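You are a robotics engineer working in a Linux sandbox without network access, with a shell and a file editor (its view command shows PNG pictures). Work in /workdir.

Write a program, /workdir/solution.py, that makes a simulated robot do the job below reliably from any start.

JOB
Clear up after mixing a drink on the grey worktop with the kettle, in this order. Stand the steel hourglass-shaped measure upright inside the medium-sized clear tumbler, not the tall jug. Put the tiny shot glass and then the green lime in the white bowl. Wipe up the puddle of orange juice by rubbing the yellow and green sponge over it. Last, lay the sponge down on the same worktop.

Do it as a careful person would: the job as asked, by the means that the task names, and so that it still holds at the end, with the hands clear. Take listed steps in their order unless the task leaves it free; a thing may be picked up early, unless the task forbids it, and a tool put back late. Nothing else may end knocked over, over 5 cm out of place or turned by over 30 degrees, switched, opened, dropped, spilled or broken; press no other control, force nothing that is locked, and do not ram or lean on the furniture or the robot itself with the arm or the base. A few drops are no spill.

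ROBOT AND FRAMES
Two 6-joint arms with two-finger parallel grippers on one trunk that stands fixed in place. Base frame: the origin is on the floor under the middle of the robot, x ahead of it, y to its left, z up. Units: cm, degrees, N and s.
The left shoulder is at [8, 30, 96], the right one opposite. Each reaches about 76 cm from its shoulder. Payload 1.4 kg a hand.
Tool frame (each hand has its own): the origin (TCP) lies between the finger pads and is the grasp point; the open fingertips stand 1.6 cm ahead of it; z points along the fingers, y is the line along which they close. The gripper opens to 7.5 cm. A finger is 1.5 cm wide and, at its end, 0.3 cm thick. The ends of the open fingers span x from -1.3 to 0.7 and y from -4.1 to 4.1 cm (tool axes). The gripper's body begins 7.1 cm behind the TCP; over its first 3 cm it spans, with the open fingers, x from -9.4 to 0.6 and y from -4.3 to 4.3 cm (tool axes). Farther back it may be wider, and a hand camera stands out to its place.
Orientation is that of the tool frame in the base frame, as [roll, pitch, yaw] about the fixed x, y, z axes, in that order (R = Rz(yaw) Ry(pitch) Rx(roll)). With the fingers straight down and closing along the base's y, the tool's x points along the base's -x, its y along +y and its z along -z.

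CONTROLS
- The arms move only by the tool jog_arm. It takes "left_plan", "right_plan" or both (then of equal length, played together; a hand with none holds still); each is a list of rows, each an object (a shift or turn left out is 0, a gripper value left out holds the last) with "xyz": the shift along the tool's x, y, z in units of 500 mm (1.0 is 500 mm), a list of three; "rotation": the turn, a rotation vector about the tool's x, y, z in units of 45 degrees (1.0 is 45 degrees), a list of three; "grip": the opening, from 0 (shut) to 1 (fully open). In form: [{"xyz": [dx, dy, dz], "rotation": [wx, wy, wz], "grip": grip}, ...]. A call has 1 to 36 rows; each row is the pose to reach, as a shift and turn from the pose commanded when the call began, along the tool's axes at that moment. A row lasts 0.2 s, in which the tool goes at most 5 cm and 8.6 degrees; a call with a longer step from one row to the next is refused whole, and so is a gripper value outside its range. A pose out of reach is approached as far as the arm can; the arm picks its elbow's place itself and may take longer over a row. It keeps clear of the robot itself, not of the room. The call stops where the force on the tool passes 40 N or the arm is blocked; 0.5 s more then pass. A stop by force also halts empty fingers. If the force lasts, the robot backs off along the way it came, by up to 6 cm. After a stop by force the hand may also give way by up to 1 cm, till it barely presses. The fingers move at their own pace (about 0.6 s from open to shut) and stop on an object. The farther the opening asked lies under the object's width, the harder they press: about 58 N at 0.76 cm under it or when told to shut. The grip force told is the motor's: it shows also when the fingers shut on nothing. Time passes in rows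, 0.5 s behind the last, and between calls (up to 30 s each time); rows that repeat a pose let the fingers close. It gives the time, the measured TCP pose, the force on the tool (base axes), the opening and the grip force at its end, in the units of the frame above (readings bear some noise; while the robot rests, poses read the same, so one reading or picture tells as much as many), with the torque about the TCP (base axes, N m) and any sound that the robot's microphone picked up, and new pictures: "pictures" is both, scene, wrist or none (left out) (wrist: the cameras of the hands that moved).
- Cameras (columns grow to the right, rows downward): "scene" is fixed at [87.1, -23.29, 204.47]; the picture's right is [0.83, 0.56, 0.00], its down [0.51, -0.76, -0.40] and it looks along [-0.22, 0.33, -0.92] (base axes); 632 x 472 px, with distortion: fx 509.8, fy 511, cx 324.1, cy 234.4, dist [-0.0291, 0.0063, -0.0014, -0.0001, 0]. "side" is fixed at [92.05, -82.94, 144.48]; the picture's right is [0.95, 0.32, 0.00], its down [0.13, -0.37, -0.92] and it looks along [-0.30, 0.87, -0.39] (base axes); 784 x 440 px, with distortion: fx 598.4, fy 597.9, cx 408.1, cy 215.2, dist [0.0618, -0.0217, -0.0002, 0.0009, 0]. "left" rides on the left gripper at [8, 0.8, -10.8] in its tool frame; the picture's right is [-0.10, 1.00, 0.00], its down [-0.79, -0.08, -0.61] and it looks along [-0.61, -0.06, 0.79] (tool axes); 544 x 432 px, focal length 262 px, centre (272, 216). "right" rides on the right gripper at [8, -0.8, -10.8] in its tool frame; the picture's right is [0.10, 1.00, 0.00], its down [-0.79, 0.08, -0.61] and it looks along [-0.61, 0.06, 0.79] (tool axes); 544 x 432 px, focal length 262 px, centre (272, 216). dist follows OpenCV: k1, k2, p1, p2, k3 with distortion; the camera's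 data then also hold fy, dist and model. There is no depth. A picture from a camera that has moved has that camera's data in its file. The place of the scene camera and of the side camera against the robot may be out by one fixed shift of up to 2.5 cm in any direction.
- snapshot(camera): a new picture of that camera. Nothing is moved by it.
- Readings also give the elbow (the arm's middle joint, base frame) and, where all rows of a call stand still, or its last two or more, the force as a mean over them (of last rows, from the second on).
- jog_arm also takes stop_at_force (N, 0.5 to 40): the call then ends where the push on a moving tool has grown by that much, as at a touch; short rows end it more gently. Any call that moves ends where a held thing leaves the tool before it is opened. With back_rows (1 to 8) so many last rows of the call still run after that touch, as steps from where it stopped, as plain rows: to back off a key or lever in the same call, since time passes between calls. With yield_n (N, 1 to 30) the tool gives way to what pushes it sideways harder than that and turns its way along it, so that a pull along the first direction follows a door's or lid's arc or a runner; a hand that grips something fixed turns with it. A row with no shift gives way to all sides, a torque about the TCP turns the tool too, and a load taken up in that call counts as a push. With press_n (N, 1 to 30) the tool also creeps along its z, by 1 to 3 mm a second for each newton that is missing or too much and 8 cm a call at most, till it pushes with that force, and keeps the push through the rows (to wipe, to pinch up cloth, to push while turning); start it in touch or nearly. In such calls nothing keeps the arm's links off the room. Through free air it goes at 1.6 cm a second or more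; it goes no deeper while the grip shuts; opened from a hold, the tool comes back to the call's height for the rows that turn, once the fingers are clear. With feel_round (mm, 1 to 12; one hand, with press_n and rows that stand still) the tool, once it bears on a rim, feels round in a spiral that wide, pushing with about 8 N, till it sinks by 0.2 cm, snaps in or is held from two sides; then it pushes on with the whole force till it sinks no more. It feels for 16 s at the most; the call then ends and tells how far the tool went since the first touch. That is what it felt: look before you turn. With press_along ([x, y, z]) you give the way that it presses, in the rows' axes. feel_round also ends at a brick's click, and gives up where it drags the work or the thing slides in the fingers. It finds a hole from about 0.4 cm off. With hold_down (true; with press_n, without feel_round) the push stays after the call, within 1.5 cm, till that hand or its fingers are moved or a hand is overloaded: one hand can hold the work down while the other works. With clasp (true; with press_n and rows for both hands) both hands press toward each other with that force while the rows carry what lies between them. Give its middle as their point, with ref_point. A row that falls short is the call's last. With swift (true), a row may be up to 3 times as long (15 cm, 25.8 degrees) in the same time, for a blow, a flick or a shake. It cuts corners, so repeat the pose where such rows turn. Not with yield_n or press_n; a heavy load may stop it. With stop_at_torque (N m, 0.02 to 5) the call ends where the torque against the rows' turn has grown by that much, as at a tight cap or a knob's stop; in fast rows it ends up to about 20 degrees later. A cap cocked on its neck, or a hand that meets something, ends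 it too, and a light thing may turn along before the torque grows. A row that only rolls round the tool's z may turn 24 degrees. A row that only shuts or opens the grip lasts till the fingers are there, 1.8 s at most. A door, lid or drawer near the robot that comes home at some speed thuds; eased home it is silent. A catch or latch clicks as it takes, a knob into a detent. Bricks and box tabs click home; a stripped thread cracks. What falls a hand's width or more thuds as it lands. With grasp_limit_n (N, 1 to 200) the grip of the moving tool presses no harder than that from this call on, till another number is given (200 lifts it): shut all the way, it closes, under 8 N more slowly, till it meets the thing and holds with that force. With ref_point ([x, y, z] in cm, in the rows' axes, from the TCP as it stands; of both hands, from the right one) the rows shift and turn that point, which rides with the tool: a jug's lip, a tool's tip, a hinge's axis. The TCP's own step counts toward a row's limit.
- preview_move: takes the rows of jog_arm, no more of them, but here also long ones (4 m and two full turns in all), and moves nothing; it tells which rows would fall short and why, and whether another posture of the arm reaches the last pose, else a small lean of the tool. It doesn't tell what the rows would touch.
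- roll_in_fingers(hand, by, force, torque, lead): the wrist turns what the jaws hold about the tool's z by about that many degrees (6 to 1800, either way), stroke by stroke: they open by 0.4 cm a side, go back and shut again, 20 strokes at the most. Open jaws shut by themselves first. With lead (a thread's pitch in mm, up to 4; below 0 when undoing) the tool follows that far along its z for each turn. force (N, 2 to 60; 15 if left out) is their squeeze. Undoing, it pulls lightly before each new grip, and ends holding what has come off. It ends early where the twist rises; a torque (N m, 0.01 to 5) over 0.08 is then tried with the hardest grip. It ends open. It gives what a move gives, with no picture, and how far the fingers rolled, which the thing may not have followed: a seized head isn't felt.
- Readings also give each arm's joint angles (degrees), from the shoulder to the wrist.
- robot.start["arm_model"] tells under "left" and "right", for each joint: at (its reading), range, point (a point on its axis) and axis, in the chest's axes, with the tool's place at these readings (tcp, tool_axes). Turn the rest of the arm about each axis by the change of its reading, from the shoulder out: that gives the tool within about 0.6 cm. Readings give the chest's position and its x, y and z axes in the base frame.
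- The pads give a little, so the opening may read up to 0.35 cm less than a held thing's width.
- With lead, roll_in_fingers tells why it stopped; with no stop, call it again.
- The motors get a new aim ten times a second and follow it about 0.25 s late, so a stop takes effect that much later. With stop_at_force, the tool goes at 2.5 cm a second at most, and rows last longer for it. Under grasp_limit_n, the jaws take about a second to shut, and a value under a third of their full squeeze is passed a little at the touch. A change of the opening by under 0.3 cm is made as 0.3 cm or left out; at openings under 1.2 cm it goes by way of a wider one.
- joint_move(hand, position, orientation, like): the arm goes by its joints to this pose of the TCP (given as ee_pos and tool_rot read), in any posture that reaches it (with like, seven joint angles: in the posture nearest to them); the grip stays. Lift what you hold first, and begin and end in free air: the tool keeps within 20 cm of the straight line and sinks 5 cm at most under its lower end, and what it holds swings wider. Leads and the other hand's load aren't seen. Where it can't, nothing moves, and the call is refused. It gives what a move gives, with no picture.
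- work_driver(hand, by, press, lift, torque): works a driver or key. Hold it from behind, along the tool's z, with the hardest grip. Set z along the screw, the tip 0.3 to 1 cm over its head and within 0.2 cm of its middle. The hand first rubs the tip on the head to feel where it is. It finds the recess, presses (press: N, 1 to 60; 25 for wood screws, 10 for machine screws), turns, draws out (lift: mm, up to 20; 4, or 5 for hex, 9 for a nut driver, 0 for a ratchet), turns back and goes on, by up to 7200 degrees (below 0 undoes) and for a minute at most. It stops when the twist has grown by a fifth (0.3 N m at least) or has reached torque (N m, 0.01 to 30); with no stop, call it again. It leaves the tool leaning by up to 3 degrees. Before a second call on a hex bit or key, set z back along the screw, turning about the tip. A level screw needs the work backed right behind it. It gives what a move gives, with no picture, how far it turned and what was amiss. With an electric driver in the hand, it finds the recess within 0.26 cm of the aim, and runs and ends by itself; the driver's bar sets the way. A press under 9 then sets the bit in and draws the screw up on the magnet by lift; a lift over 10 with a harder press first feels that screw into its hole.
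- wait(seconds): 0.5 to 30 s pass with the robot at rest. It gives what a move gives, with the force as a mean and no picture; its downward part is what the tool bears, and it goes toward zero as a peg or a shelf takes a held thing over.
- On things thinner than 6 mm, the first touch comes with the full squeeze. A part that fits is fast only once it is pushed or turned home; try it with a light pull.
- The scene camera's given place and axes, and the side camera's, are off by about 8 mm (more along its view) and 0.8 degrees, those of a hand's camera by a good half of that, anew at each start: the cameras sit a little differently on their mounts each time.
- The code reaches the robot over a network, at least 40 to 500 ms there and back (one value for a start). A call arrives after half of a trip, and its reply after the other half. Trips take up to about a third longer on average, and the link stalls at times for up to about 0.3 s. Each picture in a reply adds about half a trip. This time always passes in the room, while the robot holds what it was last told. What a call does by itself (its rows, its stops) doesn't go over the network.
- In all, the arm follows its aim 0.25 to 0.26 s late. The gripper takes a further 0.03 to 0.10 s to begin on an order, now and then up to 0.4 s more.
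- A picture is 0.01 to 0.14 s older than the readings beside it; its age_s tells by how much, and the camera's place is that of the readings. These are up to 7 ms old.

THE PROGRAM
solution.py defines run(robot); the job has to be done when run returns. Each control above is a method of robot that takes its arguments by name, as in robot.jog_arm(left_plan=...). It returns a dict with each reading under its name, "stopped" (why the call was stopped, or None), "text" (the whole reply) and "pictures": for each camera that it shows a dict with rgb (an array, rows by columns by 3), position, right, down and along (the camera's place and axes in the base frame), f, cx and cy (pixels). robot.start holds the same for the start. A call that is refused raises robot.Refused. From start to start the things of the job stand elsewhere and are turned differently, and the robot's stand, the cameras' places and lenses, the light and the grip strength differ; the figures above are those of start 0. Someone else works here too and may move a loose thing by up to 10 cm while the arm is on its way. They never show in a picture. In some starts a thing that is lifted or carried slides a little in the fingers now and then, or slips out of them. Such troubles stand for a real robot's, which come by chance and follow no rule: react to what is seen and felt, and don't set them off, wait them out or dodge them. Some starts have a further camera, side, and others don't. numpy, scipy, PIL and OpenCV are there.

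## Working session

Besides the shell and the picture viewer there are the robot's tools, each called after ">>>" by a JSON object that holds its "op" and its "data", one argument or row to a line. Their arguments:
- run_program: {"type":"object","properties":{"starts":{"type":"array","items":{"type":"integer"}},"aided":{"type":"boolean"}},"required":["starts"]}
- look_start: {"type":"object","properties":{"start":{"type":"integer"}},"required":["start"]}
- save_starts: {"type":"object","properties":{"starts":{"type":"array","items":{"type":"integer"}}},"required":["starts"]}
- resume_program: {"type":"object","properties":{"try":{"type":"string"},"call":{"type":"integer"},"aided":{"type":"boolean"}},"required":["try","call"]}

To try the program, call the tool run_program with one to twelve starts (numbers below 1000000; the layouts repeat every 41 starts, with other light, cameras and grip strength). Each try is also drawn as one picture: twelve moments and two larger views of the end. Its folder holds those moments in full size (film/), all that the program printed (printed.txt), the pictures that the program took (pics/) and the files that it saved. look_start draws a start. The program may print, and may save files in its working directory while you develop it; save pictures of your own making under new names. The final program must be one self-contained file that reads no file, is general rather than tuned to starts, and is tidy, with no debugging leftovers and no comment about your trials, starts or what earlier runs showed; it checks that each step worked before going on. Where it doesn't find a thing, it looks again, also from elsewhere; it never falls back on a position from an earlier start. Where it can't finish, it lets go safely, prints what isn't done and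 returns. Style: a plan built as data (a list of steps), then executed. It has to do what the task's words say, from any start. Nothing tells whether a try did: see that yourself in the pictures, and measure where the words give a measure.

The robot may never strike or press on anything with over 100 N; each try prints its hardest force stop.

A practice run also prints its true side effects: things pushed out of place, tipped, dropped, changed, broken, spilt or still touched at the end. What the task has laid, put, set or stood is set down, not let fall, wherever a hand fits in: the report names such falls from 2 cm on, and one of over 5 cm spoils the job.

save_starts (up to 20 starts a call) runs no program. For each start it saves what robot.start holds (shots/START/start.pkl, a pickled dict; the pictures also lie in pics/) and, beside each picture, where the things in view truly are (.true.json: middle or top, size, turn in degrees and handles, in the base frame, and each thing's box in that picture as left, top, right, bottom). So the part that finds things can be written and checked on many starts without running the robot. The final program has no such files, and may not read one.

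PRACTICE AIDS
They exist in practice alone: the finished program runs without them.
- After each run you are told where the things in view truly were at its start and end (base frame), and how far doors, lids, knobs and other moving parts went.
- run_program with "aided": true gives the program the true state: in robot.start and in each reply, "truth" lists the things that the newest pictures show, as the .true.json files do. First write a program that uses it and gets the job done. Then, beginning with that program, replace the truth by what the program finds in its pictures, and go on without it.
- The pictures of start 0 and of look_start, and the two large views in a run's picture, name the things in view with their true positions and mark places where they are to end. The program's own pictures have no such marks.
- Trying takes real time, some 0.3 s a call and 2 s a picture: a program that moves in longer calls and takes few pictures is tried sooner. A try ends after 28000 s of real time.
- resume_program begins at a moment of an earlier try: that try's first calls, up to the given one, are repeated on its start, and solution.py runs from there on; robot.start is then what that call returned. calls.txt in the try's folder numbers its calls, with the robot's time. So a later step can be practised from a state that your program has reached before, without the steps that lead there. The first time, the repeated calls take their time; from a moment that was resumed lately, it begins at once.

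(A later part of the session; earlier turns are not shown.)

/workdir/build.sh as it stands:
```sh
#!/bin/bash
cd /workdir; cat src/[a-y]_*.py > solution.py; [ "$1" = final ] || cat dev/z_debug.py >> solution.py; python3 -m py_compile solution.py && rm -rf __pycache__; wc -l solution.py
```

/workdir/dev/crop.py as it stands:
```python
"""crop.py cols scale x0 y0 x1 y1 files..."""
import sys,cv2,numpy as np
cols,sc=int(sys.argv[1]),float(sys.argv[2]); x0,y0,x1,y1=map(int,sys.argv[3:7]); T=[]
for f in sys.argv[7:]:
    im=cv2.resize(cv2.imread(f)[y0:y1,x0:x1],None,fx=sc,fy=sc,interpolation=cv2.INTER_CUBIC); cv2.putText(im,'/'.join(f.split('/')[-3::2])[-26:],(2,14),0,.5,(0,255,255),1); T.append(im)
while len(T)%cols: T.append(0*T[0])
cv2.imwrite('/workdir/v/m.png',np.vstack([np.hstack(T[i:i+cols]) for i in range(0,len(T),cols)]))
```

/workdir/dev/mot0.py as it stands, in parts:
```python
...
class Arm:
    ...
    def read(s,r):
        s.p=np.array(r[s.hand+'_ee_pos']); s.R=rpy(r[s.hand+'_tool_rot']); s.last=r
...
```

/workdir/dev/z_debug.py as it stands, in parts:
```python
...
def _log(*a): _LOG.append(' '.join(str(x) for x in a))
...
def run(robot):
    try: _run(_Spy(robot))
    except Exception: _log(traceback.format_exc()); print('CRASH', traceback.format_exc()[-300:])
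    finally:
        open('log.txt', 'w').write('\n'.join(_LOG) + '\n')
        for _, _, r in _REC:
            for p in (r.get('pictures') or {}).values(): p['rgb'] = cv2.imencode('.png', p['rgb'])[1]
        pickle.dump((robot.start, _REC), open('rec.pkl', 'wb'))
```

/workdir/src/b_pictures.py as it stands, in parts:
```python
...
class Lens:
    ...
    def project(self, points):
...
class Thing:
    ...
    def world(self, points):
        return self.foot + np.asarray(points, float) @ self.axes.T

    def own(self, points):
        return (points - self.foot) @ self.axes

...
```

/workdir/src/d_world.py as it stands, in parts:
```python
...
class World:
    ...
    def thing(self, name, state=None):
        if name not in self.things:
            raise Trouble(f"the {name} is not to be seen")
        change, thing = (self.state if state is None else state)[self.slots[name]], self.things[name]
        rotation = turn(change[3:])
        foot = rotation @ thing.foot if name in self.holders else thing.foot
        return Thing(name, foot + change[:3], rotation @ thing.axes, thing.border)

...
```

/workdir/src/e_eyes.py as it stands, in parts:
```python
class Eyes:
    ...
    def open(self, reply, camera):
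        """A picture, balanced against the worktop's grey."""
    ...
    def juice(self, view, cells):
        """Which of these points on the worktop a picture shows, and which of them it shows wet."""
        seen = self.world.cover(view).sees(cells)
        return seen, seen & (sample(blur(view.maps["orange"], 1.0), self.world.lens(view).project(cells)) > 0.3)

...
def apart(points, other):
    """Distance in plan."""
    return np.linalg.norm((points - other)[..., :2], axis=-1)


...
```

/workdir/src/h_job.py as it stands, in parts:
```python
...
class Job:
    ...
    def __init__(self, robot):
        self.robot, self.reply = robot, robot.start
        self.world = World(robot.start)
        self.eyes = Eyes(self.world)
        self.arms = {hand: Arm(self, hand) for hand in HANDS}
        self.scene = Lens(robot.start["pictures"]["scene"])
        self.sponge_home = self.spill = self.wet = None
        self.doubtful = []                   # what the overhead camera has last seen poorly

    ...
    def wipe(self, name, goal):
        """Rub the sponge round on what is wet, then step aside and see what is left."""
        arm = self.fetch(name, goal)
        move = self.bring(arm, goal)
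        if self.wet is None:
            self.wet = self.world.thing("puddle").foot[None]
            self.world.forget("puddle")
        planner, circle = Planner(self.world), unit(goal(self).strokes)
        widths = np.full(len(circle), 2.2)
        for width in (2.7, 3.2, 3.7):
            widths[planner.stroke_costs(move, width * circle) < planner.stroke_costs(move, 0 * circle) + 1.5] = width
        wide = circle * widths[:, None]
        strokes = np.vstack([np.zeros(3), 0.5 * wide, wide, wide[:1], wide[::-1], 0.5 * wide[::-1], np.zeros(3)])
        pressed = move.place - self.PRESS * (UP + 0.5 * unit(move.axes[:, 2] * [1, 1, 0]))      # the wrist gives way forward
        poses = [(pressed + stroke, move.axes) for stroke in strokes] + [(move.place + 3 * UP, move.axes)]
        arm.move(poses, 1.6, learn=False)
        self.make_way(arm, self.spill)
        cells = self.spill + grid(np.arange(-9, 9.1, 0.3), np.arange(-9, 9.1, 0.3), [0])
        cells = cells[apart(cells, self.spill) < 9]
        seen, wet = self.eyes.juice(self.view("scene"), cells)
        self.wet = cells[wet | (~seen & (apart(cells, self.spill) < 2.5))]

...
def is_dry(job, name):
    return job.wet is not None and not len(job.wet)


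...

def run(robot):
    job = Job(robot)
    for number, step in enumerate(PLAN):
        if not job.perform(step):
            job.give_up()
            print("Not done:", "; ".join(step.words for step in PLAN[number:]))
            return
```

View /workdir/v/m.png

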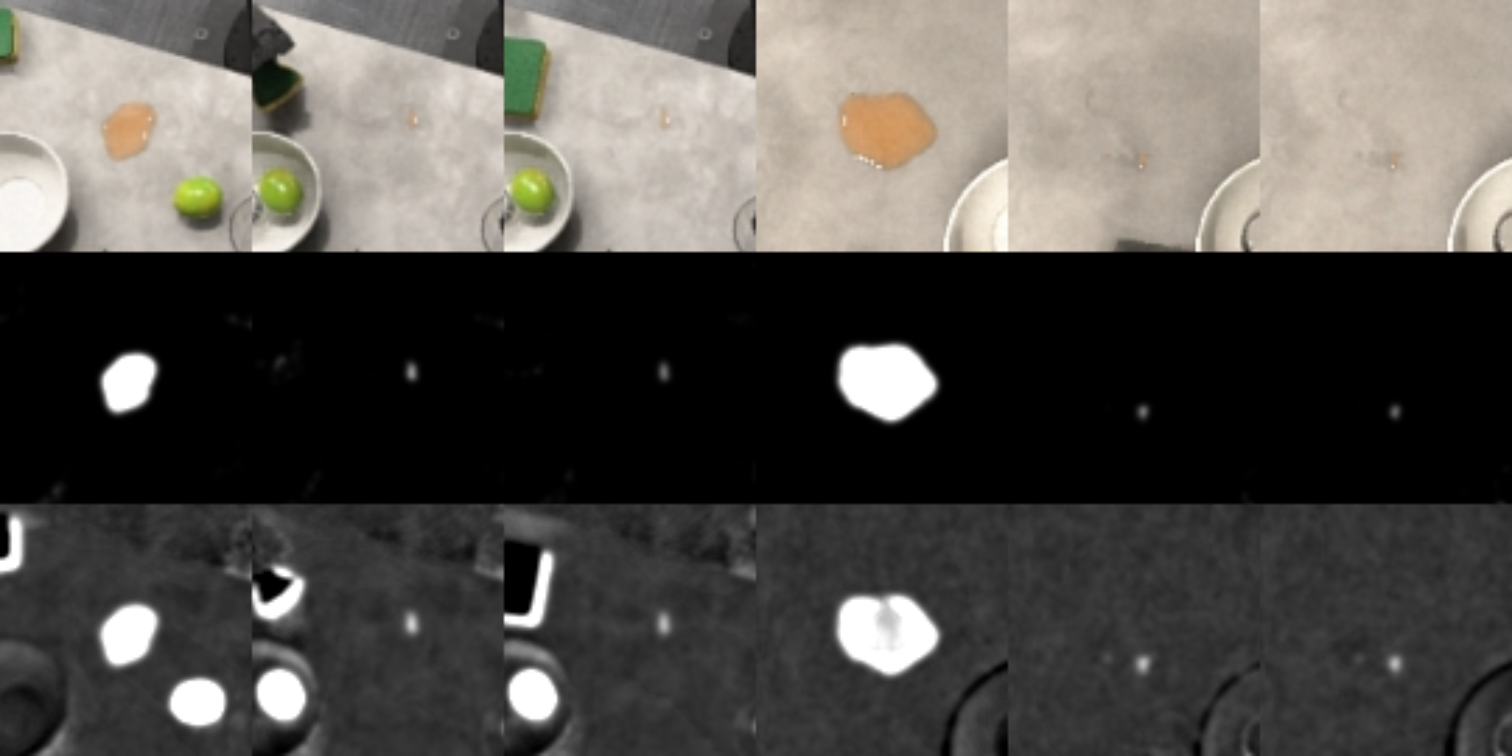

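```bash
cd /workdir && python3 - <<'EOF'
def sub(f, a, b, n=1):
    s = open(f).read(); assert s.count(a) >= 1, (f, a[:60]); open(f, 'w').write(s.replace(a, b) if n == 0 else s.replace(a, b, n))
sub('src/e_eyes.py','.project(cells)) > 0.3)','.project(cells)) > 0.15)')
f='src/h_job.py'
sub(f,'''        cells = cells[apart(cells, self.spill) < 9]
''','''        cells = cells[(apart(cells, self.spill) < 9) & (self.world.thing("worktop").own(cells)[:, 0] > 1)]
        self.wipes += 1
''')
sub(f,'''    return job.wet is not None and not len(job.wet)
''','''    """No juice is left but, after more than one go, a speck."""
    return job.wipes > 0 and len(job.wet) <= 6 * (job.wipes - 1)
''')
sub(f,'''        self.doubtful = []  ''','''        self.wipes = 0
        self.doubtful = []  ''')
sub('dev/z_debug.py', '''def run(robot):
    try''', '''def run(robot):
    cv2.setNumThreads(1)
    try''')
sub('dev/z_debug.py', '''        open('log.txt', 'w')''', '''        _log('cpu', time.process_time())
        open('log.txt', 'w')''')
EOF
./build.sh; RP=/tmp/rp2 python3 dev/replay.py runs/013_start2; tail -22 /tmp/rp2/log.txt | cut -c1-160
```

```text
1802 solution.py
CRASH  call last):
  File "<string>", line 1795, in run
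  File "<string>", line 1720, in run
  File "<string>", line 1658, in perform
  File "<string>", line 1626, in wipe
  File "<string>", line 1422, in view
  File "<string>", line 882, in open
  File "<string>", line 233, in __init__
KeyError: 'scene'

109 grip 12 {'grip': 0.0} gaps 5.04 4.03 0.1 7.4 
110 t203 r to [39.5 -26.0 100.0] L31 err [-0.4 0.3 0.9] mm [-0.1 0.0 -0.1] F [-2.4 -2.2 -1.6] gap 3.76 
  #38 right   J[2.1 1.1 -2.7 -0.6 0.1 -0.1] held [1.3 -0.0 2.1][-28.7 0.2 -49.6]
112 t212 r to [45.4 -5.6 96.4] L30 err [-0.8 0.6 -1.0] mm [-0.1 0.2 -0.1] F [4.6 1.5 1.9] gap 3.76 
  #39 right lim-0 bow83  J[2.2 1.2 -2.7 -0.6 0.1 -0.1] held [1.3 -0.0 2.1][-28.7 0.2 -49.6]
114 t215 r to [45.4 -5.6 94.9] L30 err [0.5 1.2 -1.7] mm [0.3 0.2 0.2] F [2.7 1.2 1.7] gap 3.76 
115 t216 r to [45.4 -5.6 94.4] L30 err [-0.4 0.4 -2.7] mm [0.1 0.2 0.3] F [2.5 1.6 2.3] gap 3.76 
  #40 right   J[2.2 1.2 -2.7 -0.6 0.1 -0.1] held [1.3 -0.0 2.1][-28.7 0.2 -49.6]
119 t225 r to [45.4 -5.6 96.4] L31 err [1.9 0.6 -26.5] mm [0.3 -0.9 0.0] F [-2.0 -0.3 2.2] gap 3.76 
== make_way  
120 t226 r to [43.3 -20.8 96.4] L31 err [22.6 152.1 -26.7] mm [0.5 -0.8 -24.1] F [1.9 0.7 2.9] gap 3.76 
Traceback (most recent call last):
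  File "<string>", line 1795, in run
  File "<string>", line 1720, in run
  File "<string>", line 1658, in perform
  File "<string>", line 1626, in wipe
  File "<string>", line 1422, in view
  File "<string>", line 882, in open
  File "<string>", line 233, in __init__
KeyError: 'scene'

cpu 45.23992958
```

>>> {"op": "run_program", "data": {
  "starts": [0,1,3,4,5,6,7,8,9,10,16,34]
}}

```text
start 0: the program ran to its end; ended at 124 s after 51 calls; force stops 0; side effects: sponge was laid on the spill, not wiped over it; picture: runs/014_start0/film.png
truly, at the start (base frame, cm): spirit measure middle [67.4, 23.8, 95.4], turned 40.0 degrees; tumbler top [70.9, 10.4, 92.5], turned 79.0 degrees; shot glass middle [80.2, 15.2, 94.0], turned -80.0 degrees; cereal bowl middle [72.3, -9.9, 94.4], turned -77.0 degrees; lime middle [51.6, 11.6, 93.4]; sponge middle [52.6, -15.7, 92.6]; left wet bar worktop top [80.8, 13.1, 91.0], turned -90.0 degrees; mug middle [63.0, 38.0, 95.7], turned -160.0 degrees; whisky tumbler middle [70.9, 10.4, 95.4], turned 79.0 degrees; kettle switch middle [76.3, 30.3, 94.8], turned to 0.0 degrees (shut 0.0, open 14.0); top wet bar drawer middle [74.5, 18.8, 78.7], slid to 0.0 (shut 0.0, open 47.5); second wet bar drawer middle [74.5, 18.8, 64.1], slid to 0.0 (shut 0.0, open 47.5)
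truly, at the end (base frame, cm): spirit measure middle [71.9, 10.4, 96.9], turned 32.0 degrees; tumbler top [70.9, 10.4, 92.5], turned 79.0 degrees; shot glass middle [80.2, 15.2, 94.0], turned -80.0 degrees; cereal bowl middle [72.3, -9.9, 94.4], turned -77.0 degrees; lime middle [51.6, 11.6, 93.4]; sponge middle [52.6, -15.7, 92.6]; left wet bar worktop top [80.8, 13.1, 91.0], turned -90.0 degrees; mug middle [63.0, 38.0, 95.7], turned -160.0 degrees
truly, parts that move: kettle switch turns from 0 (shut) to 14 (open) degrees: 0 at the start, 0 to 0 on the way, 0 at the end; top wet bar drawer slides from 0 (shut) to 475 (open) mm: 0 at the start, 0 to 0 on the way, 0 at the end; second wet bar drawer slides from 0 (shut) to 475 (open) mm: 0 at the start, 0 to 0 on the way, 0 at the end; kettle lid turns from 0 (shut) to 82 (open) degrees: -0 at the start, -0 to -0 on the way, -0 at the end
put the shot glass in the bowl: the shot glass cannot be reached
put the shot glass in the bowl: the shot glass cannot be reached
put the shot glass in the bowl: the shot glass cannot be reached
put the shot glass in the bowl: the shot glass cannot be reached
put the shot glass in the bowl: the shot glass cannot be reached
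put the shot glass in the bowl: the shot glass cannot be reached
Not done: put the shot glass in the bowl; put the lime in the bowl; wipe up the puddle; lay the sponge on the worktop

start 1: the program ran to its end; ended at 304 s after 137 calls; force stops 0; side effects: none; picture: runs/014_start1/film.png
truly, at the start (base frame, cm): spirit measure middle [49.5, 41.4, 95.4], turned 78.0 degrees; tumbler top [54.1, 28.0, 92.5], turned -91.0 degrees; shot glass middle [55.7, 19.2, 94.0], turned -24.0 degrees; cereal bowl middle [59.0, 5.0, 94.4], turned 0.0 degrees; lime middle [37.7, 30.1, 93.4]; sponge middle [44.3, -1.8, 92.6]; left wet bar worktop top [65.8, 28.1, 91.0], turned -90.0 degrees; mug middle [48.0, 53.0, 95.7], turned -160.0 degrees; whisky tumbler middle [54.1, 28.0, 95.4], turned -91.0 degrees; kettle switch middle [61.3, 45.3, 94.8], turned to 0.0 degrees (shut 0.0, open 14.0); plug middle [89.2, -20.2, 92.6], turned -90.0 degrees; tap lever middle [89.8, -45.2, 98.2], turned to 0.0 degrees (shut 0.0, open 40.0); top wet bar drawer middle [59.5, 33.8, 78.7], slid to 0.0 (shut 0.0, open 47.5)
truly, at the end (base frame, cm): spirit measure middle [54.3, 27.9, 96.9], turned 66.0 degrees; tumbler top [54.1, 28.0, 92.5], turned -91.0 degrees; shot glass middle [58.2, 6.3, 94.8], turned -74.0 degrees; cereal bowl middle [59.1, 4.7, 94.4], turned 3.0 degrees; lime middle [60.4, 2.3, 94.6]; sponge middle [43.9, -1.8, 92.6]; left wet bar worktop top [65.8, 28.1, 91.0], turned -90.0 degrees; whisky tumbler middle [54.1, 28.0, 95.4], turned -91.0 degrees; mug middle [48.0, 53.0, 95.7], turned -160.0 degrees; kettle switch middle [61.3, 45.3, 94.8], turned to 0.0 degrees (shut 0.0, open 14.0)
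truly, parts that move: kettle switch turns from 0 (shut) to 14 (open) degrees: 0 at the start, 0 to 0 on the way, 0 at the end; tap lever turns from 0 (shut) to 40 (open) degrees: 0 at the start, 0 to 0 on the way, 0 at the end; top wet bar drawer slides from 0 (shut) to 475 (open) mm: 0 at the start, 0 to 0 on the way, 0 at the end; tap spout turns from 0 (shut) to 60 (open) degrees: 0 at the start, 0 to 0 on the way, 0 at the end; kettle lid turns from 0 (shut) to 82 (open) degrees: -0 at the start, -0 to -0 on the way, -0 at the end; second wet bar drawer slides from 0 (shut) to 475 (open) mm: 0 at the start, 0 to 0 on the way, 0 at the end
put the lime in the bowl: the bowl is not where it was

start 3: the program ran to its end; ended at 276 s after 121 calls; force stops 0; side effects: lime was let fall 3 cm into its place; picture: runs/014_start3/film.png
truly, at the start (base frame, cm): spirit measure middle [44.7, 31.0, 95.4], turned 140.0 degrees; tumbler top [50.6, 22.2, 92.5], turned -172.0 degrees; shot glass middle [58.0, 12.9, 94.0], turned -169.0 degrees; cereal bowl middle [60.0, -4.4, 94.4], turned -11.0 degrees; lime middle [39.1, 13.3, 93.4]; sponge middle [39.5, -19.4, 92.6]; left wet bar worktop top [65.8, 18.1, 91.0], turned -90.0 degrees; mug middle [48.0, 43.0, 95.7], turned -160.0 degrees; whisky tumbler middle [50.6, 22.2, 95.4], turned -172.0 degrees; kettle switch middle [61.3, 35.3, 94.8], turned to 0.0 degrees (shut 0.0, open 14.0)
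truly, at the end (base frame, cm): spirit measure middle [51.3, 22.2, 96.9], turned 129.0 degrees; tumbler top [50.6, 22.2, 92.5], turned -172.0 degrees; shot glass middle [60.5, -2.8, 94.8], turned 178.0 degrees; cereal bowl middle [59.9, -4.6, 94.4], turned -14.0 degrees; lime middle [61.0, -7.2, 94.7]; sponge middle [44.0, -11.1, 92.6]; left wet bar worktop top [65.8, 18.1, 91.0], turned -90.0 degrees; mug middle [48.0, 43.0, 95.7], turned -160.0 degrees; whisky tumbler middle [50.6, 22.2, 95.4], turned -172.0 degrees; kettle switch middle [61.3, 35.3, 94.8], turned to 0.0 degrees (shut 0.0, open 14.0)
truly, parts that move: kettle switch turns from 0 (shut) to 14 (open) degrees: 0 at the start, 0 to 0 on the way, 0 at the end; top wet bar drawer slides from 0 (shut) to 475 (open) mm: 0 at the start, 0 to 0 on the way, 0 at the end; kettle lid turns from 0 (shut) to 82 (open) degrees: -0 at the start, -0 to -0 on the way, -0 at the end; second wet bar drawer slides from 0 (shut) to 475 (open) mm: 0 at the start, 0 to 0 on the way, 0 at the end

start 4: the program ran to its end; ended at 295 s after 118 calls; force stops 0; side effects: none; picture: runs/014_start4/film.png
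truly, at the start (base frame, cm): spirit measure middle [41.1, 28.7, 95.4], turned 120.0 degrees; tumbler top [51.8, 16.4, 92.5], turned -25.0 degrees; shot glass middle [66.5, 15.6, 94.0], turned -5.0 degrees; cereal bowl middle [59.9, -4.6, 94.4], turned -2.0 degrees; lime middle [38.2, 13.7, 93.4]; sponge middle [43.8, -11.4, 92.6]; left wet bar worktop top [65.8, 18.1, 91.0], turned -90.0 degrees; mug middle [48.0, 43.0, 95.7], turned -160.0 degrees; kettle switch middle [61.3, 35.3, 94.8], turned to 0.0 degrees (shut 0.0, open 14.0); whisky tumbler middle [51.8, 16.4, 95.4], turned -25.0 degrees
truly, at the end (base frame, cm): spirit measure middle [52.0, 16.4, 96.9], turned 107.0 degrees; tumbler top [51.8, 16.4, 92.5], turned -25.0 degrees; shot glass middle [61.4, -3.2, 94.9], turned -8.0 degrees; cereal bowl middle [59.9, -4.6, 94.4], turned -2.0 degrees; lime middle [57.8, -6.4, 95.0]; sponge middle [43.8, -11.2, 92.6]; left wet bar worktop top [65.8, 18.1, 91.0], turned -90.0 degrees; mug middle [48.0, 43.0, 95.7], turned -160.0 degrees; whisky tumbler middle [51.8, 16.4, 95.4], turned -25.0 degrees; kettle switch middle [61.3, 35.3, 94.8], turned to 0.0 degrees (shut 0.0, open 14.0)
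truly, parts that move: kettle switch turns from 0 (shut) to 14 (open) degrees: 0 at the start, 0 to 0 on the way, 0 at the end; top wet bar drawer slides from 0 (shut) to 475 (open) mm: 0 at the start, 0 to 0 on the way, 0 at the end; kettle lid turns from 0 (shut) to 82 (open) degrees: -0 at the start, -0 to -0 on the way, -0 at the end; second wet bar drawer slides from 0 (shut) to 475 (open) mm: 0 at the start, 0 to 0 on the way, 0 at the end

start 5: the program ran to its end; ended at 76 s after 21 calls; force stops 0; side effects: sponge was laid on the spill, not wiped over it; picture: runs/014_start5/film.png
truly, at the start (base frame, cm): spirit measure middle [60.6, 31.1, 95.4], turned 121.0 degrees; tumbler top [77.9, 17.8, 92.5], turned -117.0 degrees; shot glass middle [65.8, 7.7, 94.0], turned 73.0 degrees; cereal bowl middle [69.0, -5.0, 94.4], turned 0.0 degrees; lime middle [64.0, 19.0, 93.4]; sponge middle [48.8, -17.9, 92.6]; left wet bar worktop top [75.8, 18.1, 91.0], turned -90.0 degrees; mug middle [58.0, 43.0, 95.7], turned -160.0 degrees
truly, at the end (base frame, cm): spirit measure middle [60.6, 31.1, 95.4], turned 121.0 degrees; tumbler top [77.9, 17.8, 92.5], turned -117.0 degrees; shot glass middle [65.8, 7.7, 94.0], turned 73.0 degrees; cereal bowl middle [69.0, -5.0, 94.4], turned 0.0 degrees; lime middle [64.0, 19.0, 93.4]; sponge middle [48.8, -17.9, 92.6]; left wet bar worktop top [75.8, 18.1, 91.0], turned -90.0 degrees; mug middle [58.0, 43.0, 95.7], turned -160.0 degrees
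truly, parts that move: kettle switch turns from 0 (shut) to 14 (open) degrees: 0 at the start, 0 to 0 on the way, 0 at the end
stand the measure in the tumbler: the measure cannot be reached
stand the measure in the tumbler: the measure cannot be reached
stand the measure in the tumbler: the measure cannot be reached
stand the measure in the tumbler: the measure cannot be reached
stand the measure in the tumbler: the measure cannot be reached
stand the measure in the tumbler: the measure cannot be reached
Not done: stand the measure in the tumbler; put the shot glass in the bowl; put the lime in the bowl; wipe up the puddle; lay the sponge on the worktop

start 6: the program ran to its end; ended at 169 s after 68 calls; force stops 0; side effects: sponge was laid on the spill, not wiped over it; picture: runs/014_start6/film.png
truly, at the start (base frame, cm): spirit measure middle [38.7, 13.7, 95.4], turned 23.0 degrees; tumbler top [55.7, 16.8, 92.5], turned -21.0 degrees; shot glass middle [56.3, 0.1, 94.0], turned -172.0 degrees; cereal bowl middle [58.7, -16.2, 94.4], turned 179.0 degrees; lime middle [46.3, 6.2, 93.4]; sponge middle [42.5, -18.9, 92.6]; left wet bar worktop top [65.8, 8.1, 91.0], turned -90.0 degrees; mug middle [48.0, 33.0, 95.7], turned -160.0 degrees; whisky tumbler middle [55.7, 16.8, 95.4], turned -21.0 degrees; kettle switch middle [61.3, 25.3, 94.8], turned to 0.0 degrees (shut 0.0, open 14.0); top wet bar drawer middle [59.5, 13.8, 78.7], slid to 0.0 (shut 0.0, open 47.5); second wet bar drawer middle [59.5, 13.8, 64.1], slid to 0.0 (shut 0.0, open 47.5); kettle base middle [71.0, 30.8, 92.1], turned -90.0 degrees; kettle middle [71.0, 27.7, 102.4], turned -90.0 degrees
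truly, at the end (base frame, cm): spirit measure middle [42.8, 19.3, 95.4], turned 24.0 degrees; tumbler top [55.7, 16.8, 92.5], turned -21.0 degrees; shot glass middle [56.3, 0.1, 94.0], turned -172.0 degrees; cereal bowl middle [58.7, -16.2, 94.4], turned 179.0 degrees; lime middle [46.3, 6.2, 93.4]; sponge middle [42.5, -18.9, 92.6]; left wet bar worktop top [65.8, 8.1, 91.0], turned -90.0 degrees; mug middle [48.0, 33.0, 95.7], turned -160.0 degrees; whisky tumbler middle [55.7, 16.8, 95.4], turned -21.0 degrees; kettle switch middle [61.3, 25.3, 94.8], turned to 0.0 degrees (shut 0.0, open 14.0); kettle lid middle [71.1, 30.5, 112.5], turned to -0.0 degrees (shut 0.0, open 82.0)
truly, parts that move: kettle switch turns from 0 (shut) to 14 (open) degrees: 0 at the start, 0 to 0 on the way, 0 at the end; top wet bar drawer slides from 0 (shut) to 475 (open) mm: 0 at the start, 0 to 0 on the way, 0 at the end; second wet bar drawer slides from 0 (shut) to 475 (open) mm: 0 at the start, 0 to 0 on the way, 0 at the end; kettle lid turns from 0 (shut) to 82 (open) degrees: -0 at the start, -0 to -0 on the way, -0 at the end
stand the measure in the tumbler: the tumbler is not where it was
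stand the measure in the tumbler: the tumbler is not where it was
stand the measure in the tumbler: the tumbler is not where it was
stand the measure in the tumbler: the tumbler is not where it was
stand the measure in the tumbler: the tumbler is not where it was
stand the measure in the tumbler: the tumbler is not where it was
Not done: stand the measure in the tumbler; put the shot glass in the bowl; put the lime in the bowl; wipe up the puddle; lay the sponge on the worktop

start 7: the program ran to its end; ended at 471 s after 202 calls; force stops 0; side effects: none; picture: runs/014_start7/film.png
truly, at the start (base frame, cm): spirit measure middle [45.7, 31.3, 95.4], turned -25.0 degrees; tumbler top [51.7, 19.4, 92.5], turned 107.0 degrees; shot glass middle [60.7, 17.6, 94.0], turned -111.0 degrees; cereal bowl middle [60.5, -4.7, 94.4], turned -90.0 degrees; lime middle [36.8, 18.5, 93.4]; sponge middle [44.3, -12.0, 92.6]; left wet bar worktop top [65.8, 18.1, 91.0], turned -90.0 degrees; mug middle [48.0, 43.0, 95.7], turned -160.0 degrees; whisky tumbler middle [51.7, 19.4, 95.4], turned 107.0 degrees; kettle switch middle [61.3, 35.3, 94.8], turned to 0.0 degrees (shut 0.0, open 14.0); top wet bar drawer middle [59.5, 23.8, 78.7], slid to 0.0 (shut 0.0, open 47.5); second wet bar drawer middle [59.5, 23.8, 64.1], slid to 0.0 (shut 0.0, open 47.5); kettle base middle [71.0, 40.8, 92.1], turned -90.0 degrees; kettle middle [71.0, 37.7, 102.4], turned -90.0 degrees
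truly, at the end (base frame, cm): spirit measure middle [52.5, 19.5, 96.9], turned -39.0 degrees; tumbler top [51.7, 19.4, 92.5], turned 107.0 degrees; shot glass middle [62.4, -5.2, 94.9], turned -126.0 degrees; cereal bowl middle [60.5, -4.7, 94.4], turned -89.0 degrees; lime middle [58.1, -3.5, 94.5]; sponge middle [43.6, -11.3, 92.6]; left wet bar worktop top [65.8, 18.1, 91.0], turned -90.0 degrees; mug middle [48.0, 43.0, 95.7], turned -160.0 degrees; whisky tumbler middle [51.7, 19.4, 95.4], turned 107.0 degrees; kettle switch middle [61.3, 35.3, 94.8], turned to 0.0 degrees (shut 0.0, open 14.0)
truly, parts that move: kettle switch turns from 0 (shut) to 14 (open) degrees: 0 at the start, 0 to 0 on the way, 0 at the end; top wet bar drawer slides from 0 (shut) to 475 (open) mm: 0 at the start, 0 to 0 on the way, 0 at the end; second wet bar drawer slides from 0 (shut) to 475 (open) mm: 0 at the start, 0 to 0 on the way, 0 at the end; kettle lid turns from 0 (shut) to 82 (open) degrees: -0 at the start, -0 to -0 on the way, -0 at the end
put the shot glass in the bowl: the shot glass cannot be brought to the bowl
put the shot glass in the bowl: the shot glass cannot be brought to the bowl
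put the shot glass in the bowl: the shot glass has been moved
put the shot glass in the bowl: the shot glass has been moved
put the shot glass in the bowl: the shot glass has been moved

start 8: the program ran to its end; ended at 296 s after 121 calls; force stops 0; side effects: none; picture: runs/014_start8/film.png
truly, at the start (base frame, cm): spirit measure middle [42.4, 13.2, 95.4], turned -166.0 degrees; tumbler top [70.5, 0.2, 92.5], turned 152.0 degrees; shot glass middle [59.2, 7.7, 94.0], turned -55.0 degrees; cereal bowl middle [64.7, -20.0, 94.4], turned 95.0 degrees; lime middle [42.3, -4.2, 93.4]; sponge middle [50.2, -20.3, 92.6]; mug middle [53.0, 28.0, 95.7], turned -160.0 degrees; kettle switch middle [66.3, 20.3, 94.8], turned to 0.0 degrees (shut 0.0, open 14.0); top wet bar drawer middle [64.5, 8.8, 78.7], slid to 0.0 (shut 0.0, open 47.5)
truly, at the end (base frame, cm): spirit measure middle [70.7, 0.1, 96.9], turned 172.0 degrees; tumbler top [70.5, 0.1, 92.5], turned 153.0 degrees; shot glass middle [66.3, -20.8, 94.9], turned -83.0 degrees; cereal bowl middle [64.6, -20.0, 94.4], turned 95.0 degrees; lime middle [61.9, -19.8, 94.5]; sponge middle [49.3, -26.4, 92.6]; left wet bar worktop top [70.8, 3.1, 91.0], turned -90.0 degrees; mug middle [53.0, 28.0, 95.7], turned -160.0 degrees; kettle switch middle [66.3, 20.3, 94.8], turned to 0.0 degrees (shut 0.0, open 14.0)
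truly, parts that move: kettle switch turns from 0 (shut) to 14 (open) degrees: 0 at the start, 0 to 0 on the way, 0 at the end; top wet bar drawer slides from 0 (shut) to 475 (open) mm: 0 at the start, 0 to 0 on the way, 0 at the end; kettle lid turns from 0 (shut) to 82 (open) degrees: -0 at the start, -0 to -0 on the way, -0 at the end; second wet bar drawer slides from 0 (shut) to 475 (open) mm: 0 at the start, 0 to 0 on the way, 0 at the end

start 9: the program ran to its end; ended at 667 s after 284 calls; force stops 0; side effects: lime was let fall 3 cm into its place; picture: runs/014_start9/film.png
truly, at the start (base frame, cm): spirit measure middle [59.0, 24.6, 95.4], turned 114.0 degrees; tumbler top [77.7, 16.8, 92.5], turned -25.0 degrees; shot glass middle [65.0, 6.3, 94.0], turned -12.0 degrees; cereal bowl middle [69.0, -5.0, 94.4], turned 0.0 degrees; lime middle [49.5, 16.9, 93.4]; sponge middle [51.1, -14.8, 92.6]; left wet bar worktop top [75.8, 18.1, 91.0], turned -90.0 degrees; mug middle [58.0, 43.0, 95.7], turned -160.0 degrees; top wet bar drawer middle [69.5, 23.8, 78.7], slid to 0.0 (shut 0.0, open 47.5); kettle switch middle [71.3, 35.3, 94.8], turned to 0.0 degrees (shut 0.0, open 14.0); second wet bar drawer middle [69.5, 23.8, 64.1], slid to 0.0 (shut 0.0, open 47.5); whisky tumbler middle [77.7, 16.8, 95.4], turned -25.0 degrees; kettle base middle [81.0, 40.8, 92.1], turned -90.0 degrees; kettle middle [81.0, 37.7, 102.4], turned -90.0 degrees
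truly, at the end (base frame, cm): spirit measure middle [77.6, 17.0, 96.9], turned 101.0 degrees; tumbler top [77.7, 16.8, 92.5], turned -25.0 degrees; shot glass middle [67.3, -5.1, 94.8], turned -18.0 degrees; cereal bowl middle [69.1, -5.1, 94.4], turned 1.0 degrees; lime middle [71.6, -4.8, 94.7]; sponge middle [54.1, -10.4, 92.6]; left wet bar worktop top [75.8, 18.1, 91.0], turned -90.0 degrees; mug middle [58.0, 43.0, 95.7], turned -160.0 degrees
truly, parts that move: top wet bar drawer slides from 0 (shut) to 475 (open) mm: 0 at the start, 0 to 0 on the way, 0 at the end; kettle switch turns from 0 (shut) to 14 (open) degrees: 0 at the start, 0 to 0 on the way, 0 at the end; second wet bar drawer slides from 0 (shut) to 475 (open) mm: 0 at the start, 0 to 0 on the way, 0 at the end; kettle lid turns from 0 (shut) to 82 (open) degrees: -0 at the start, -0 to -0 on the way, -0 at the end
stand the measure in the tumbler: the measure cannot be brought to the tumbler
put the lime in the bowl: the lime cannot be brought to the bowl
put the lime in the bowl: the lime cannot be brought to the bowl
put the lime in the bowl: the lime cannot be brought to the bowl
put the lime in the bowl: the lime cannot be brought to the bowl
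put the lime in the bowl: the lime cannot be brought to the bowl

start 10: the program ran to its end; ended at 302 s after 118 calls; force stops 0; side effects: lime was let fall 3 cm into its place; picture: runs/014_start10/film.png
truly, at the start (base frame, cm): spirit measure middle [39.3, 17.6, 95.4], turned 160.0 degrees; tumbler top [54.5, 16.0, 92.5], turned -164.0 degrees; shot glass middle [65.5, 6.5, 94.0], turned -169.0 degrees; cereal bowl middle [59.0, -15.0, 94.4], turned 0.0 degrees; lime middle [40.0, 7.4, 93.4]; sponge middle [39.1, -23.7, 92.6]; left wet bar worktop top [65.8, 8.1, 91.0], turned -90.0 degrees; mug middle [48.0, 33.0, 95.7], turned -160.0 degrees; whisky tumbler middle [54.5, 16.0, 95.4], turned -164.0 degrees; kettle switch middle [61.3, 25.3, 94.8], turned to 0.0 degrees (shut 0.0, open 14.0); top wet bar drawer middle [59.5, 13.8, 78.7], slid to 0.0 (shut 0.0, open 47.5); kettle base middle [71.0, 30.8, 92.1], turned -90.0 degrees; kettle middle [71.0, 27.7, 102.4], turned -90.0 degrees
truly, at the end (base frame, cm): spirit measure middle [55.5, 16.0, 96.9], turned 169.0 degrees; tumbler top [54.8, 16.1, 92.5], turned -166.0 degrees; shot glass middle [59.3, -13.6, 94.8], turned 164.0 degrees; cereal bowl middle [58.9, -15.3, 94.4], turned -3.0 degrees; lime middle [58.4, -18.0, 94.5]; sponge middle [44.3, -20.9, 92.6]; left wet bar worktop top [65.8, 8.1, 91.0], turned -90.0 degrees; mug middle [48.0, 33.0, 95.7], turned -160.0 degrees; whisky tumbler middle [54.8, 16.1, 95.4], turned -166.0 degrees; kettle switch middle [61.3, 25.3, 94.8], turned to 0.0 degrees (shut 0.0, open 14.0); kettle lid middle [71.1, 30.5, 112.5], turned to -0.0 degrees (shut 0.0, open 82.0)
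truly, parts that move: kettle switch turns from 0 (shut) to 14 (open) degrees: 0 at the start, 0 to 0 on the way, 0 at the end; top wet bar drawer slides from 0 (shut) to 475 (open) mm: 0 at the start, 0 to 0 on the way, 0 at the end; kettle lid turns from 0 (shut) to 82 (open) degrees: -0 at the start, -0 to -0 on the way, -0 at the end; second wet bar drawer slides from 0 (shut) to 475 (open) mm: 0 at the start, 0 to 0 on the way, 0 at the end

start 16: the program ran to its end; ended at 330 s after 145 calls; force stops 0; side effects: lime was let fall 3 cm into its place; picture: runs/014_start16/film.png
truly, at the start (base frame, cm): spirit measure middle [53.7, 32.7, 95.4], turned -33.0 degrees; tumbler top [78.7, 20.1, 92.5], turned -88.0 degrees; shot glass middle [60.1, 20.1, 94.0], turned 110.0 degrees; cereal bowl middle [68.0, -6.3, 94.4], turned 106.0 degrees; lime middle [47.8, 11.9, 93.4]; sponge middle [48.9, -15.6, 92.6]; left wet bar worktop top [75.8, 18.1, 91.0], turned -90.0 degrees; mug middle [58.0, 43.0, 95.7], turned -160.0 degrees
truly, at the end (base frame, cm): spirit measure middle [79.3, 20.1, 96.9], turned -46.0 degrees; tumbler top [78.7, 20.1, 92.5], turned -87.0 degrees; shot glass middle [68.4, -4.6, 94.8], turned 110.0 degrees; cereal bowl middle [67.9, -6.4, 94.4], turned 107.0 degrees; lime middle [66.1, -8.1, 94.4]; sponge middle [53.8, -10.7, 92.6]; left wet bar worktop top [75.8, 18.1, 91.0], turned -90.0 degrees; mug middle [58.0, 43.0, 95.7], turned -160.0 degrees
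truly, parts that move: kettle switch turns from 0 (shut) to 14 (open) degrees: 0 at the start, 0 to 0 on the way, 0 at the end; top wet bar drawer slides from 0 (shut) to 475 (open) mm: 0 at the start, 0 to 0 on the way, 0 at the end; kettle lid turns from 0 (shut) to 82 (open) degrees: -0 at the start, -0 to -0 on the way, -0 at the end; second wet bar drawer slides from 0 (shut) to 475 (open) mm: 0 at the start, 0 to 0 on the way, 0 at the end
stand the measure in the tumbler: the measure has been moved
stand the measure in the tumbler: the measure cannot be brought to the tumbler

start 34: the program ran to its end; ended at 285 s after 122 calls; force stops 0; side effects: lime was let fall 2 cm into its place; picture: runs/014_start34/film.png
truly, at the start (base frame, cm): spirit measure middle [51.9, 15.5, 95.4], turned -39.0 degrees; tumbler top [74.9, 5.6, 92.5], turned 7.0 degrees; shot glass middle [55.6, -0.6, 94.0], turned 78.0 degrees; cereal bowl middle [64.0, -20.0, 94.4], turned 0.0 degrees; lime middle [47.5, 3.0, 93.4]; sponge middle [49.9, -30.0, 92.6]; left wet bar worktop top [70.8, 3.1, 91.0], turned -90.0 degrees; mug middle [53.0, 28.0, 95.7], turned -160.0 degrees; kettle switch middle [66.3, 20.3, 94.8], turned to 0.0 degrees (shut 0.0, open 14.0); top wet bar drawer middle [64.5, 8.8, 78.7], slid to 0.0 (shut 0.0, open 47.5)
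truly, at the end (base frame, cm): spirit measure middle [75.3, 5.4, 96.9], turned -55.0 degrees; tumbler top [74.9, 5.6, 92.5], turned 7.0 degrees; shot glass middle [65.7, -19.7, 94.8], turned 32.0 degrees; cereal bowl middle [64.0, -20.0, 94.4], turned 0.0 degrees; lime middle [61.4, -20.9, 94.5]; sponge middle [49.5, -25.8, 92.6]; left wet bar worktop top [70.8, 3.1, 91.0], turned -90.0 degrees; mug middle [53.0, 28.0, 95.7], turned -160.0 degrees; kettle switch middle [66.3, 20.3, 94.8], turned to 0.0 degrees (shut 0.0, open 14.0)
truly, parts that move: kettle switch turns from 0 (shut) to 14 (open) degrees: 0 at the start, 0 to 0 on the way, 0 at the end; top wet bar drawer slides from 0 (shut) to 475 (open) mm: 0 at the start, 0 to 0 on the way, 0 at the end; kettle lid turns from 0 (shut) to 82 (open) degrees: -0 at the start, -0 to -0 on the way, -0 at the end; second wet bar drawer slides from 0 (shut) to 475 (open) mm: 0 at the start, 0 to 0 on the way, 0 at the end
```

```bash
cd /workdir; tail -qn1 runs/014_*/log.txt | tr '\n' ' '; echo; grep -H "JUICE" runs/014_*/log.txt | cut -c1-90; sed 's/J\[[^]]*\]//' runs/014_start6/log.txt | cut -c1-170 | sed -n '1,3p;17,48p'
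```

```text
cpu 31.539533262 cpu 63.529079533 cpu 65.220799725 cpu 71.400760805 cpu 61.723078887 cpu 60.698526799 cpu 60.445380166 cpu 43.036107376 cpu 40.256039014 cpu 97.226260781 cpu 59.677104443 cpu 213.355839563 
runs/014_start1/log.txt:  #44 scene JUICE seen 0.99 wet 0 
runs/014_start10/log.txt:  #37 scene JUICE seen 1.00 wet 0 
runs/014_start16/log.txt:  #48 scene JUICE seen 1.00 wet 0 
runs/014_start3/log.txt:  #38 scene JUICE seen 1.00 wet 0 
runs/014_start34/log.txt:  #43 scene JUICE seen 0.97 wet 0 
runs/014_start4/log.txt:  #40 scene JUICE seen 1.00 wet 0 
runs/014_start7/log.txt:  #69 scene JUICE seen 1.00 wet 0 
runs/014_start8/log.txt:  #39 scene JUICE seen 1.00 wet 0 
runs/014_start9/log.txt:  #95 scene JUICE seen 1.00 wet 0 
  1 t4 l to [29.6 24.5 104.0] L7 err [-0.5 -0.5 -0.5] mm [-0.2 -0.2 -0.2] F [-0.6 1.7 -1.6] gap 7.49 
  2 t7 l to [27.6 30.0 111.5] L48 err [-0.2 0.7 0.8] mm [0.0 -0.2 0.4] F [0.4 -2.1 0.9] gap 7.49 
  3 t11 r to [29.3 -37.8 104.0] L8 err [-1.1 0.5 1.5] mm [0.0 0.1 0.1] F [0.7 0.6 -0.6] gap 7.49 
  #6 right pud70 wor75 lim73 bow72 mea76 tum75 sho67   wor>[37.2 46.6 91.0]
 15 t50 r to [27.6 -29.8 110.7] L47 err [-3.5 -0.0 0.9] mm [0.0 -0.1 0.1] F [0.8 2.1 3.1] gap 7.49 
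== survey
  #7 scene pud74 wor79 lim76 spo76 bow80 mea57 tum94 sho81 
== take measure 
 17 t56 l to [36.6 14.8 104.9] L45 err [-0.6 -0.0 -0.3] mm [0.4 0.3 0.1] F [0.4 -0.3 1.8] gap 6.41 
  #8 left pud73 lim69 spo60 bow63 wor69 tum65 sho50 mea77  
 19 t60 l to [37.6 14.4 101.9] L45 err [1.3 0.4 0.3] mm [0.3 0.1 0.1] F [-1.5 -1.3 2.3] gap 6.41 
  #9 left pud73 lim67 spo57 bow44 wor51 tum70 sho50 mea73  
 21 t64 l to [38.6 13.9 98.8] L45 err [0.9 0.9 0.3] mm [-0.3 0.1 0.2] F [-0.8 -0.4 1.9] gap 6.41 
 22 grip 35 {'grip': 0.0} gaps 4.1 7.49 31.2 0.0 
 23 t69 l to [36.8 14.9 104.8] L45 err [-2.1 1.8 -1.6] mm [-0.1 0.1 -0.4] F [2.1 -0.7 -1.8] gap 4.1 
  #10 left mea66 pud73 lim70 spo60 bow66 tum69   held [5.5 0.0 5.4][-41.0 -0.3 -40.0]
== set_down  
 25 t75 l to [55.5 17.1 109.2] L45 err [1.4 0.9 -3.0] mm [0.1 0.3 0.3] F [-4.4 0.3 -3.4] gap 4.03 
  #11 left mea62 wor68 sho86   held [5.5 0.0 5.3][-41.0 -0.3 -40.1]
  #12 scene pud74 lim76 spo76 bow80 wor78 sho81 
!! TROUBLE the tumbler is not where it was
== recover 
 28 t80 l to [55.6 17.2 109.9] L45 err [-0.4 0.4 -0.6] mm [0.1 0.2 0.1] F [-5.9 1.2 -4.8] gap 4.03 
== make_way  
 29 t84 l to [42.6 23.2 101.6] L46 err [-2.5 -0.9 2.8] mm [-0.1 -0.4 -0.0] F [-0.1 -0.4 -0.2] gap 4.03 
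== survey
  #13 scene pud74 wor79 lim76 spo76 bow80 tum94 sho81 
== set_down  
 31 t89 l to [55.5 17.1 109.2] L45 err [1.0 1.4 -2.6] mm [0.1 0.4 -0.1] F [-6.9 1.4 -3.4] gap 4.03 
  #14 left mea61 bow88 wor67 sho82   held [5.5 0.0 5.3][-40.9 -0.3 -40.1]
  #15 scene pud74 lim76 spo76 bow80 wor78 sho81 
!! TROUBLE the tumbler is not where it was
== recover 
 34 t94 l to [55.7 17.4 109.9] L45 err [0.9 0.8 -1.8] mm [-0.1 -0.1 -0.1] F [-5.7 2.0 -4.8] gap 4.03 
== make_way  
```

```bash
cd /workdir && sed 's/J\[[^]]*\]//' runs/014_start7/log.txt | cut -c1-150 | sed -n '/take shot/,/take lime/p' | grep -v "^ *[0-9]* t.* to" | head -90
```

```text
== take shot glass 
  #16 left wor77 mea41 sho49  
  #17 left wor77 mea41 sho59  
 45 grip 35 {'grip': 0.0} gaps 4.56 7.49 30.1 0.0 
  #18 left sho45 wor75 mea46   held [3.4 0.0 4.2][-33.8 0.0 -46.3]
== set_down  
  #19 left sho77 lim57 bow88 mea18 tum69   held [2.9 -0.0 4.1][-28.1 0.0 -49.9]
  #20 left sho73 lim57 bow88 mea-10 tum61   held [3.5 -0.0 4.0][-32.9 0.0 -46.9]
 55 grip  {'grip': 0.72} gaps 5.38 7.49 0.0 0.1 
  #21 left lim62 bow87 mea33 tum68 sho77   sho>[41.8 29.5 91.0]
== take shot glass 
  #22 left bow86 wor37 mea31 tum37 sho73   sho>[42.3 29.2 91.0]
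  #23 left lim57 bow39 wor39 mea-10 tum76 sho67  
 63 grip 35 {'grip': 0.0} gaps 4.37 7.49 30.1 0.1 
  #24 left sho3 bow86 mea42 tum28   held [3.6 0.0 2.5][-46.8 -0.2 -33.1]
== set_down  
  #25 left sho52 bow74   held [3.7 0.0 3.6][-38.1 -0.2 -42.8]
!! TROUBLE the shot glass cannot be brought to the bowl
== recover 
== make_way  
== survey
  #26 scene pud74 wor76 lim75 spo76 bow85 mea85 tum87 
== set_down  
  #27 left sho77 bow89 mea40 tum34   held [3.6 0.0 4.6][-32.5 -0.2 -47.2]
  #28 left sho65 bow89 mea42 tum32   held [3.6 0.1 4.6][-31.9 -0.2 -47.6]
 78 grip  {'grip': 0.72} gaps 5.42 7.49 0.1 0.0 
  #29 left bow89 wor73 mea70 tum53 sho60   sho>[44.2 29.1 91.0]
== take shot glass 
  #30 left bow88 wor44 mea28 tum65 sho70  
  #31 left bow56 wor19 mea57 tum49 sho56   P[-0.1 -0.1 0.1 0.2 -0.3 0.5]
 86 grip 35 {'grip': 0.0} gaps 4.37 7.49 29.8 0.0 
  #32 left sho80 bow86 wor21 mea49 tum28   held [3.6 -0.0 2.1][-48.8 0.1 -30.0]
== set_down  
  #33 left sho66 bow74   held [4.2 -0.1 1.3][-53.9 0.1 -19.4]
!! TROUBLE the shot glass cannot be brought to the bowl
== recover 
== make_way  
== survey
  #34 scene pud75 wor77 lim75 spo76 bow85 mea81 tum88 
== set_down  
  #35 left sho62 mea64 tum30   held [4.2 -0.0 1.3][-53.9 0.1 -19.5]
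  #36 left sho57 mea54 tum70   held [4.2 -0.0 1.3][-53.8 0.1 -19.8]
101 grip  {'grip': 0.72} gaps 5.34 7.49 0.1 0.1 
  #37 left wor26 mea71 tum15 sho30   sho>[45.8 29.2 91.0]
== take shot glass 
  #38 left bow88 wor39 mea52 tum52 sho74  
  #39 left bow62 wor18 mea57 tum36 sho68   sho>[48.8 29.1 91.0]
!! TROUBLE the shot glass has been moved
== recover 
== survey
  #40 scene pud75 wor76 lim75 spo76 bow85 mea81 tum87 sho77  sho>[45.1 29.5 91.0]
== take shot glass 
  #41 left bow88 wor39 mea47 tum45 sho68   sho>[46.0 29.3 91.0]
  #42 left bow69 wor20 mea67 tum46 sho70   sho>[47.1 29.1 91.0]
!! TROUBLE the shot glass has been moved
== recover 
== survey
  #43 scene pud74 wor76 lim75 spo76 bow85 mea81 tum88 sho77  sho>[45.0 29.5 91.0]
== take shot glass 
  #44 left bow87 wor36 mea53 tum36 sho73   sho>[46.2 29.3 91.0]
  #45 left bow60 wor12 mea61 tum48 sho68   sho>[47.4 29.4 91.0]
!! TROUBLE the shot glass has been moved
== recover 
== survey
  #46 scene pud74 wor76 lim75 spo76 bow85 mea81 tum87 sho77  sho>[45.1 29.5 91.0]
== take shot glass 
  #47 left bow88 wor41 mea62 tum39 sho74   sho>[46.2 29.2 91.0]
  #48 left bow61 wor19 mea64 tum41 sho70  
130 grip 35 {'grip': 0.0} gaps 4.37 7.49 29.9 0.0 
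  #49 left sho77 bow88 wor31 mea60 tum40   held [3.7 -0.0 2.3][-48.4 0.4 -30.6]
== set_down  
  #50 left sho61 bow82   P[-0.0 0.0 -0.1 0.4 0.5 -0.0] held [4.0 -0.0 1.7][-52.0 0.4 -24.1] bow>[59.9 -5.1 91.0]
  #51 left sho58 bow89   held [3.9 -0.0 1.8][-50.9 0.4 -26.3]
  #52 left sho12 bow52   held [3.9 -0.0 1.8][-50.9 0.4 -26.3]
143 grip  {'grip': 0.72} gaps 5.38 7.49 0.0 0.2 
  #53 left bow76 sho50   sho>[60.8 -5.1 92.1]
== survey
  #54 scene pud68 wor76 lim75 spo76 bow85 mea80 tum87 sho66  bow>[59.4 -4.6 91.0]
== take lime 
```

```bash
cd /workdir && python3 dev/crop.py 4 1.45 140 0 420 300 runs/014_start7/ov/0{16,17,18,19,23,24,25,38,39,42}* runs/014_start6/ov/011* runs/014_start7/ov/033*
```

```text
(no output)
```

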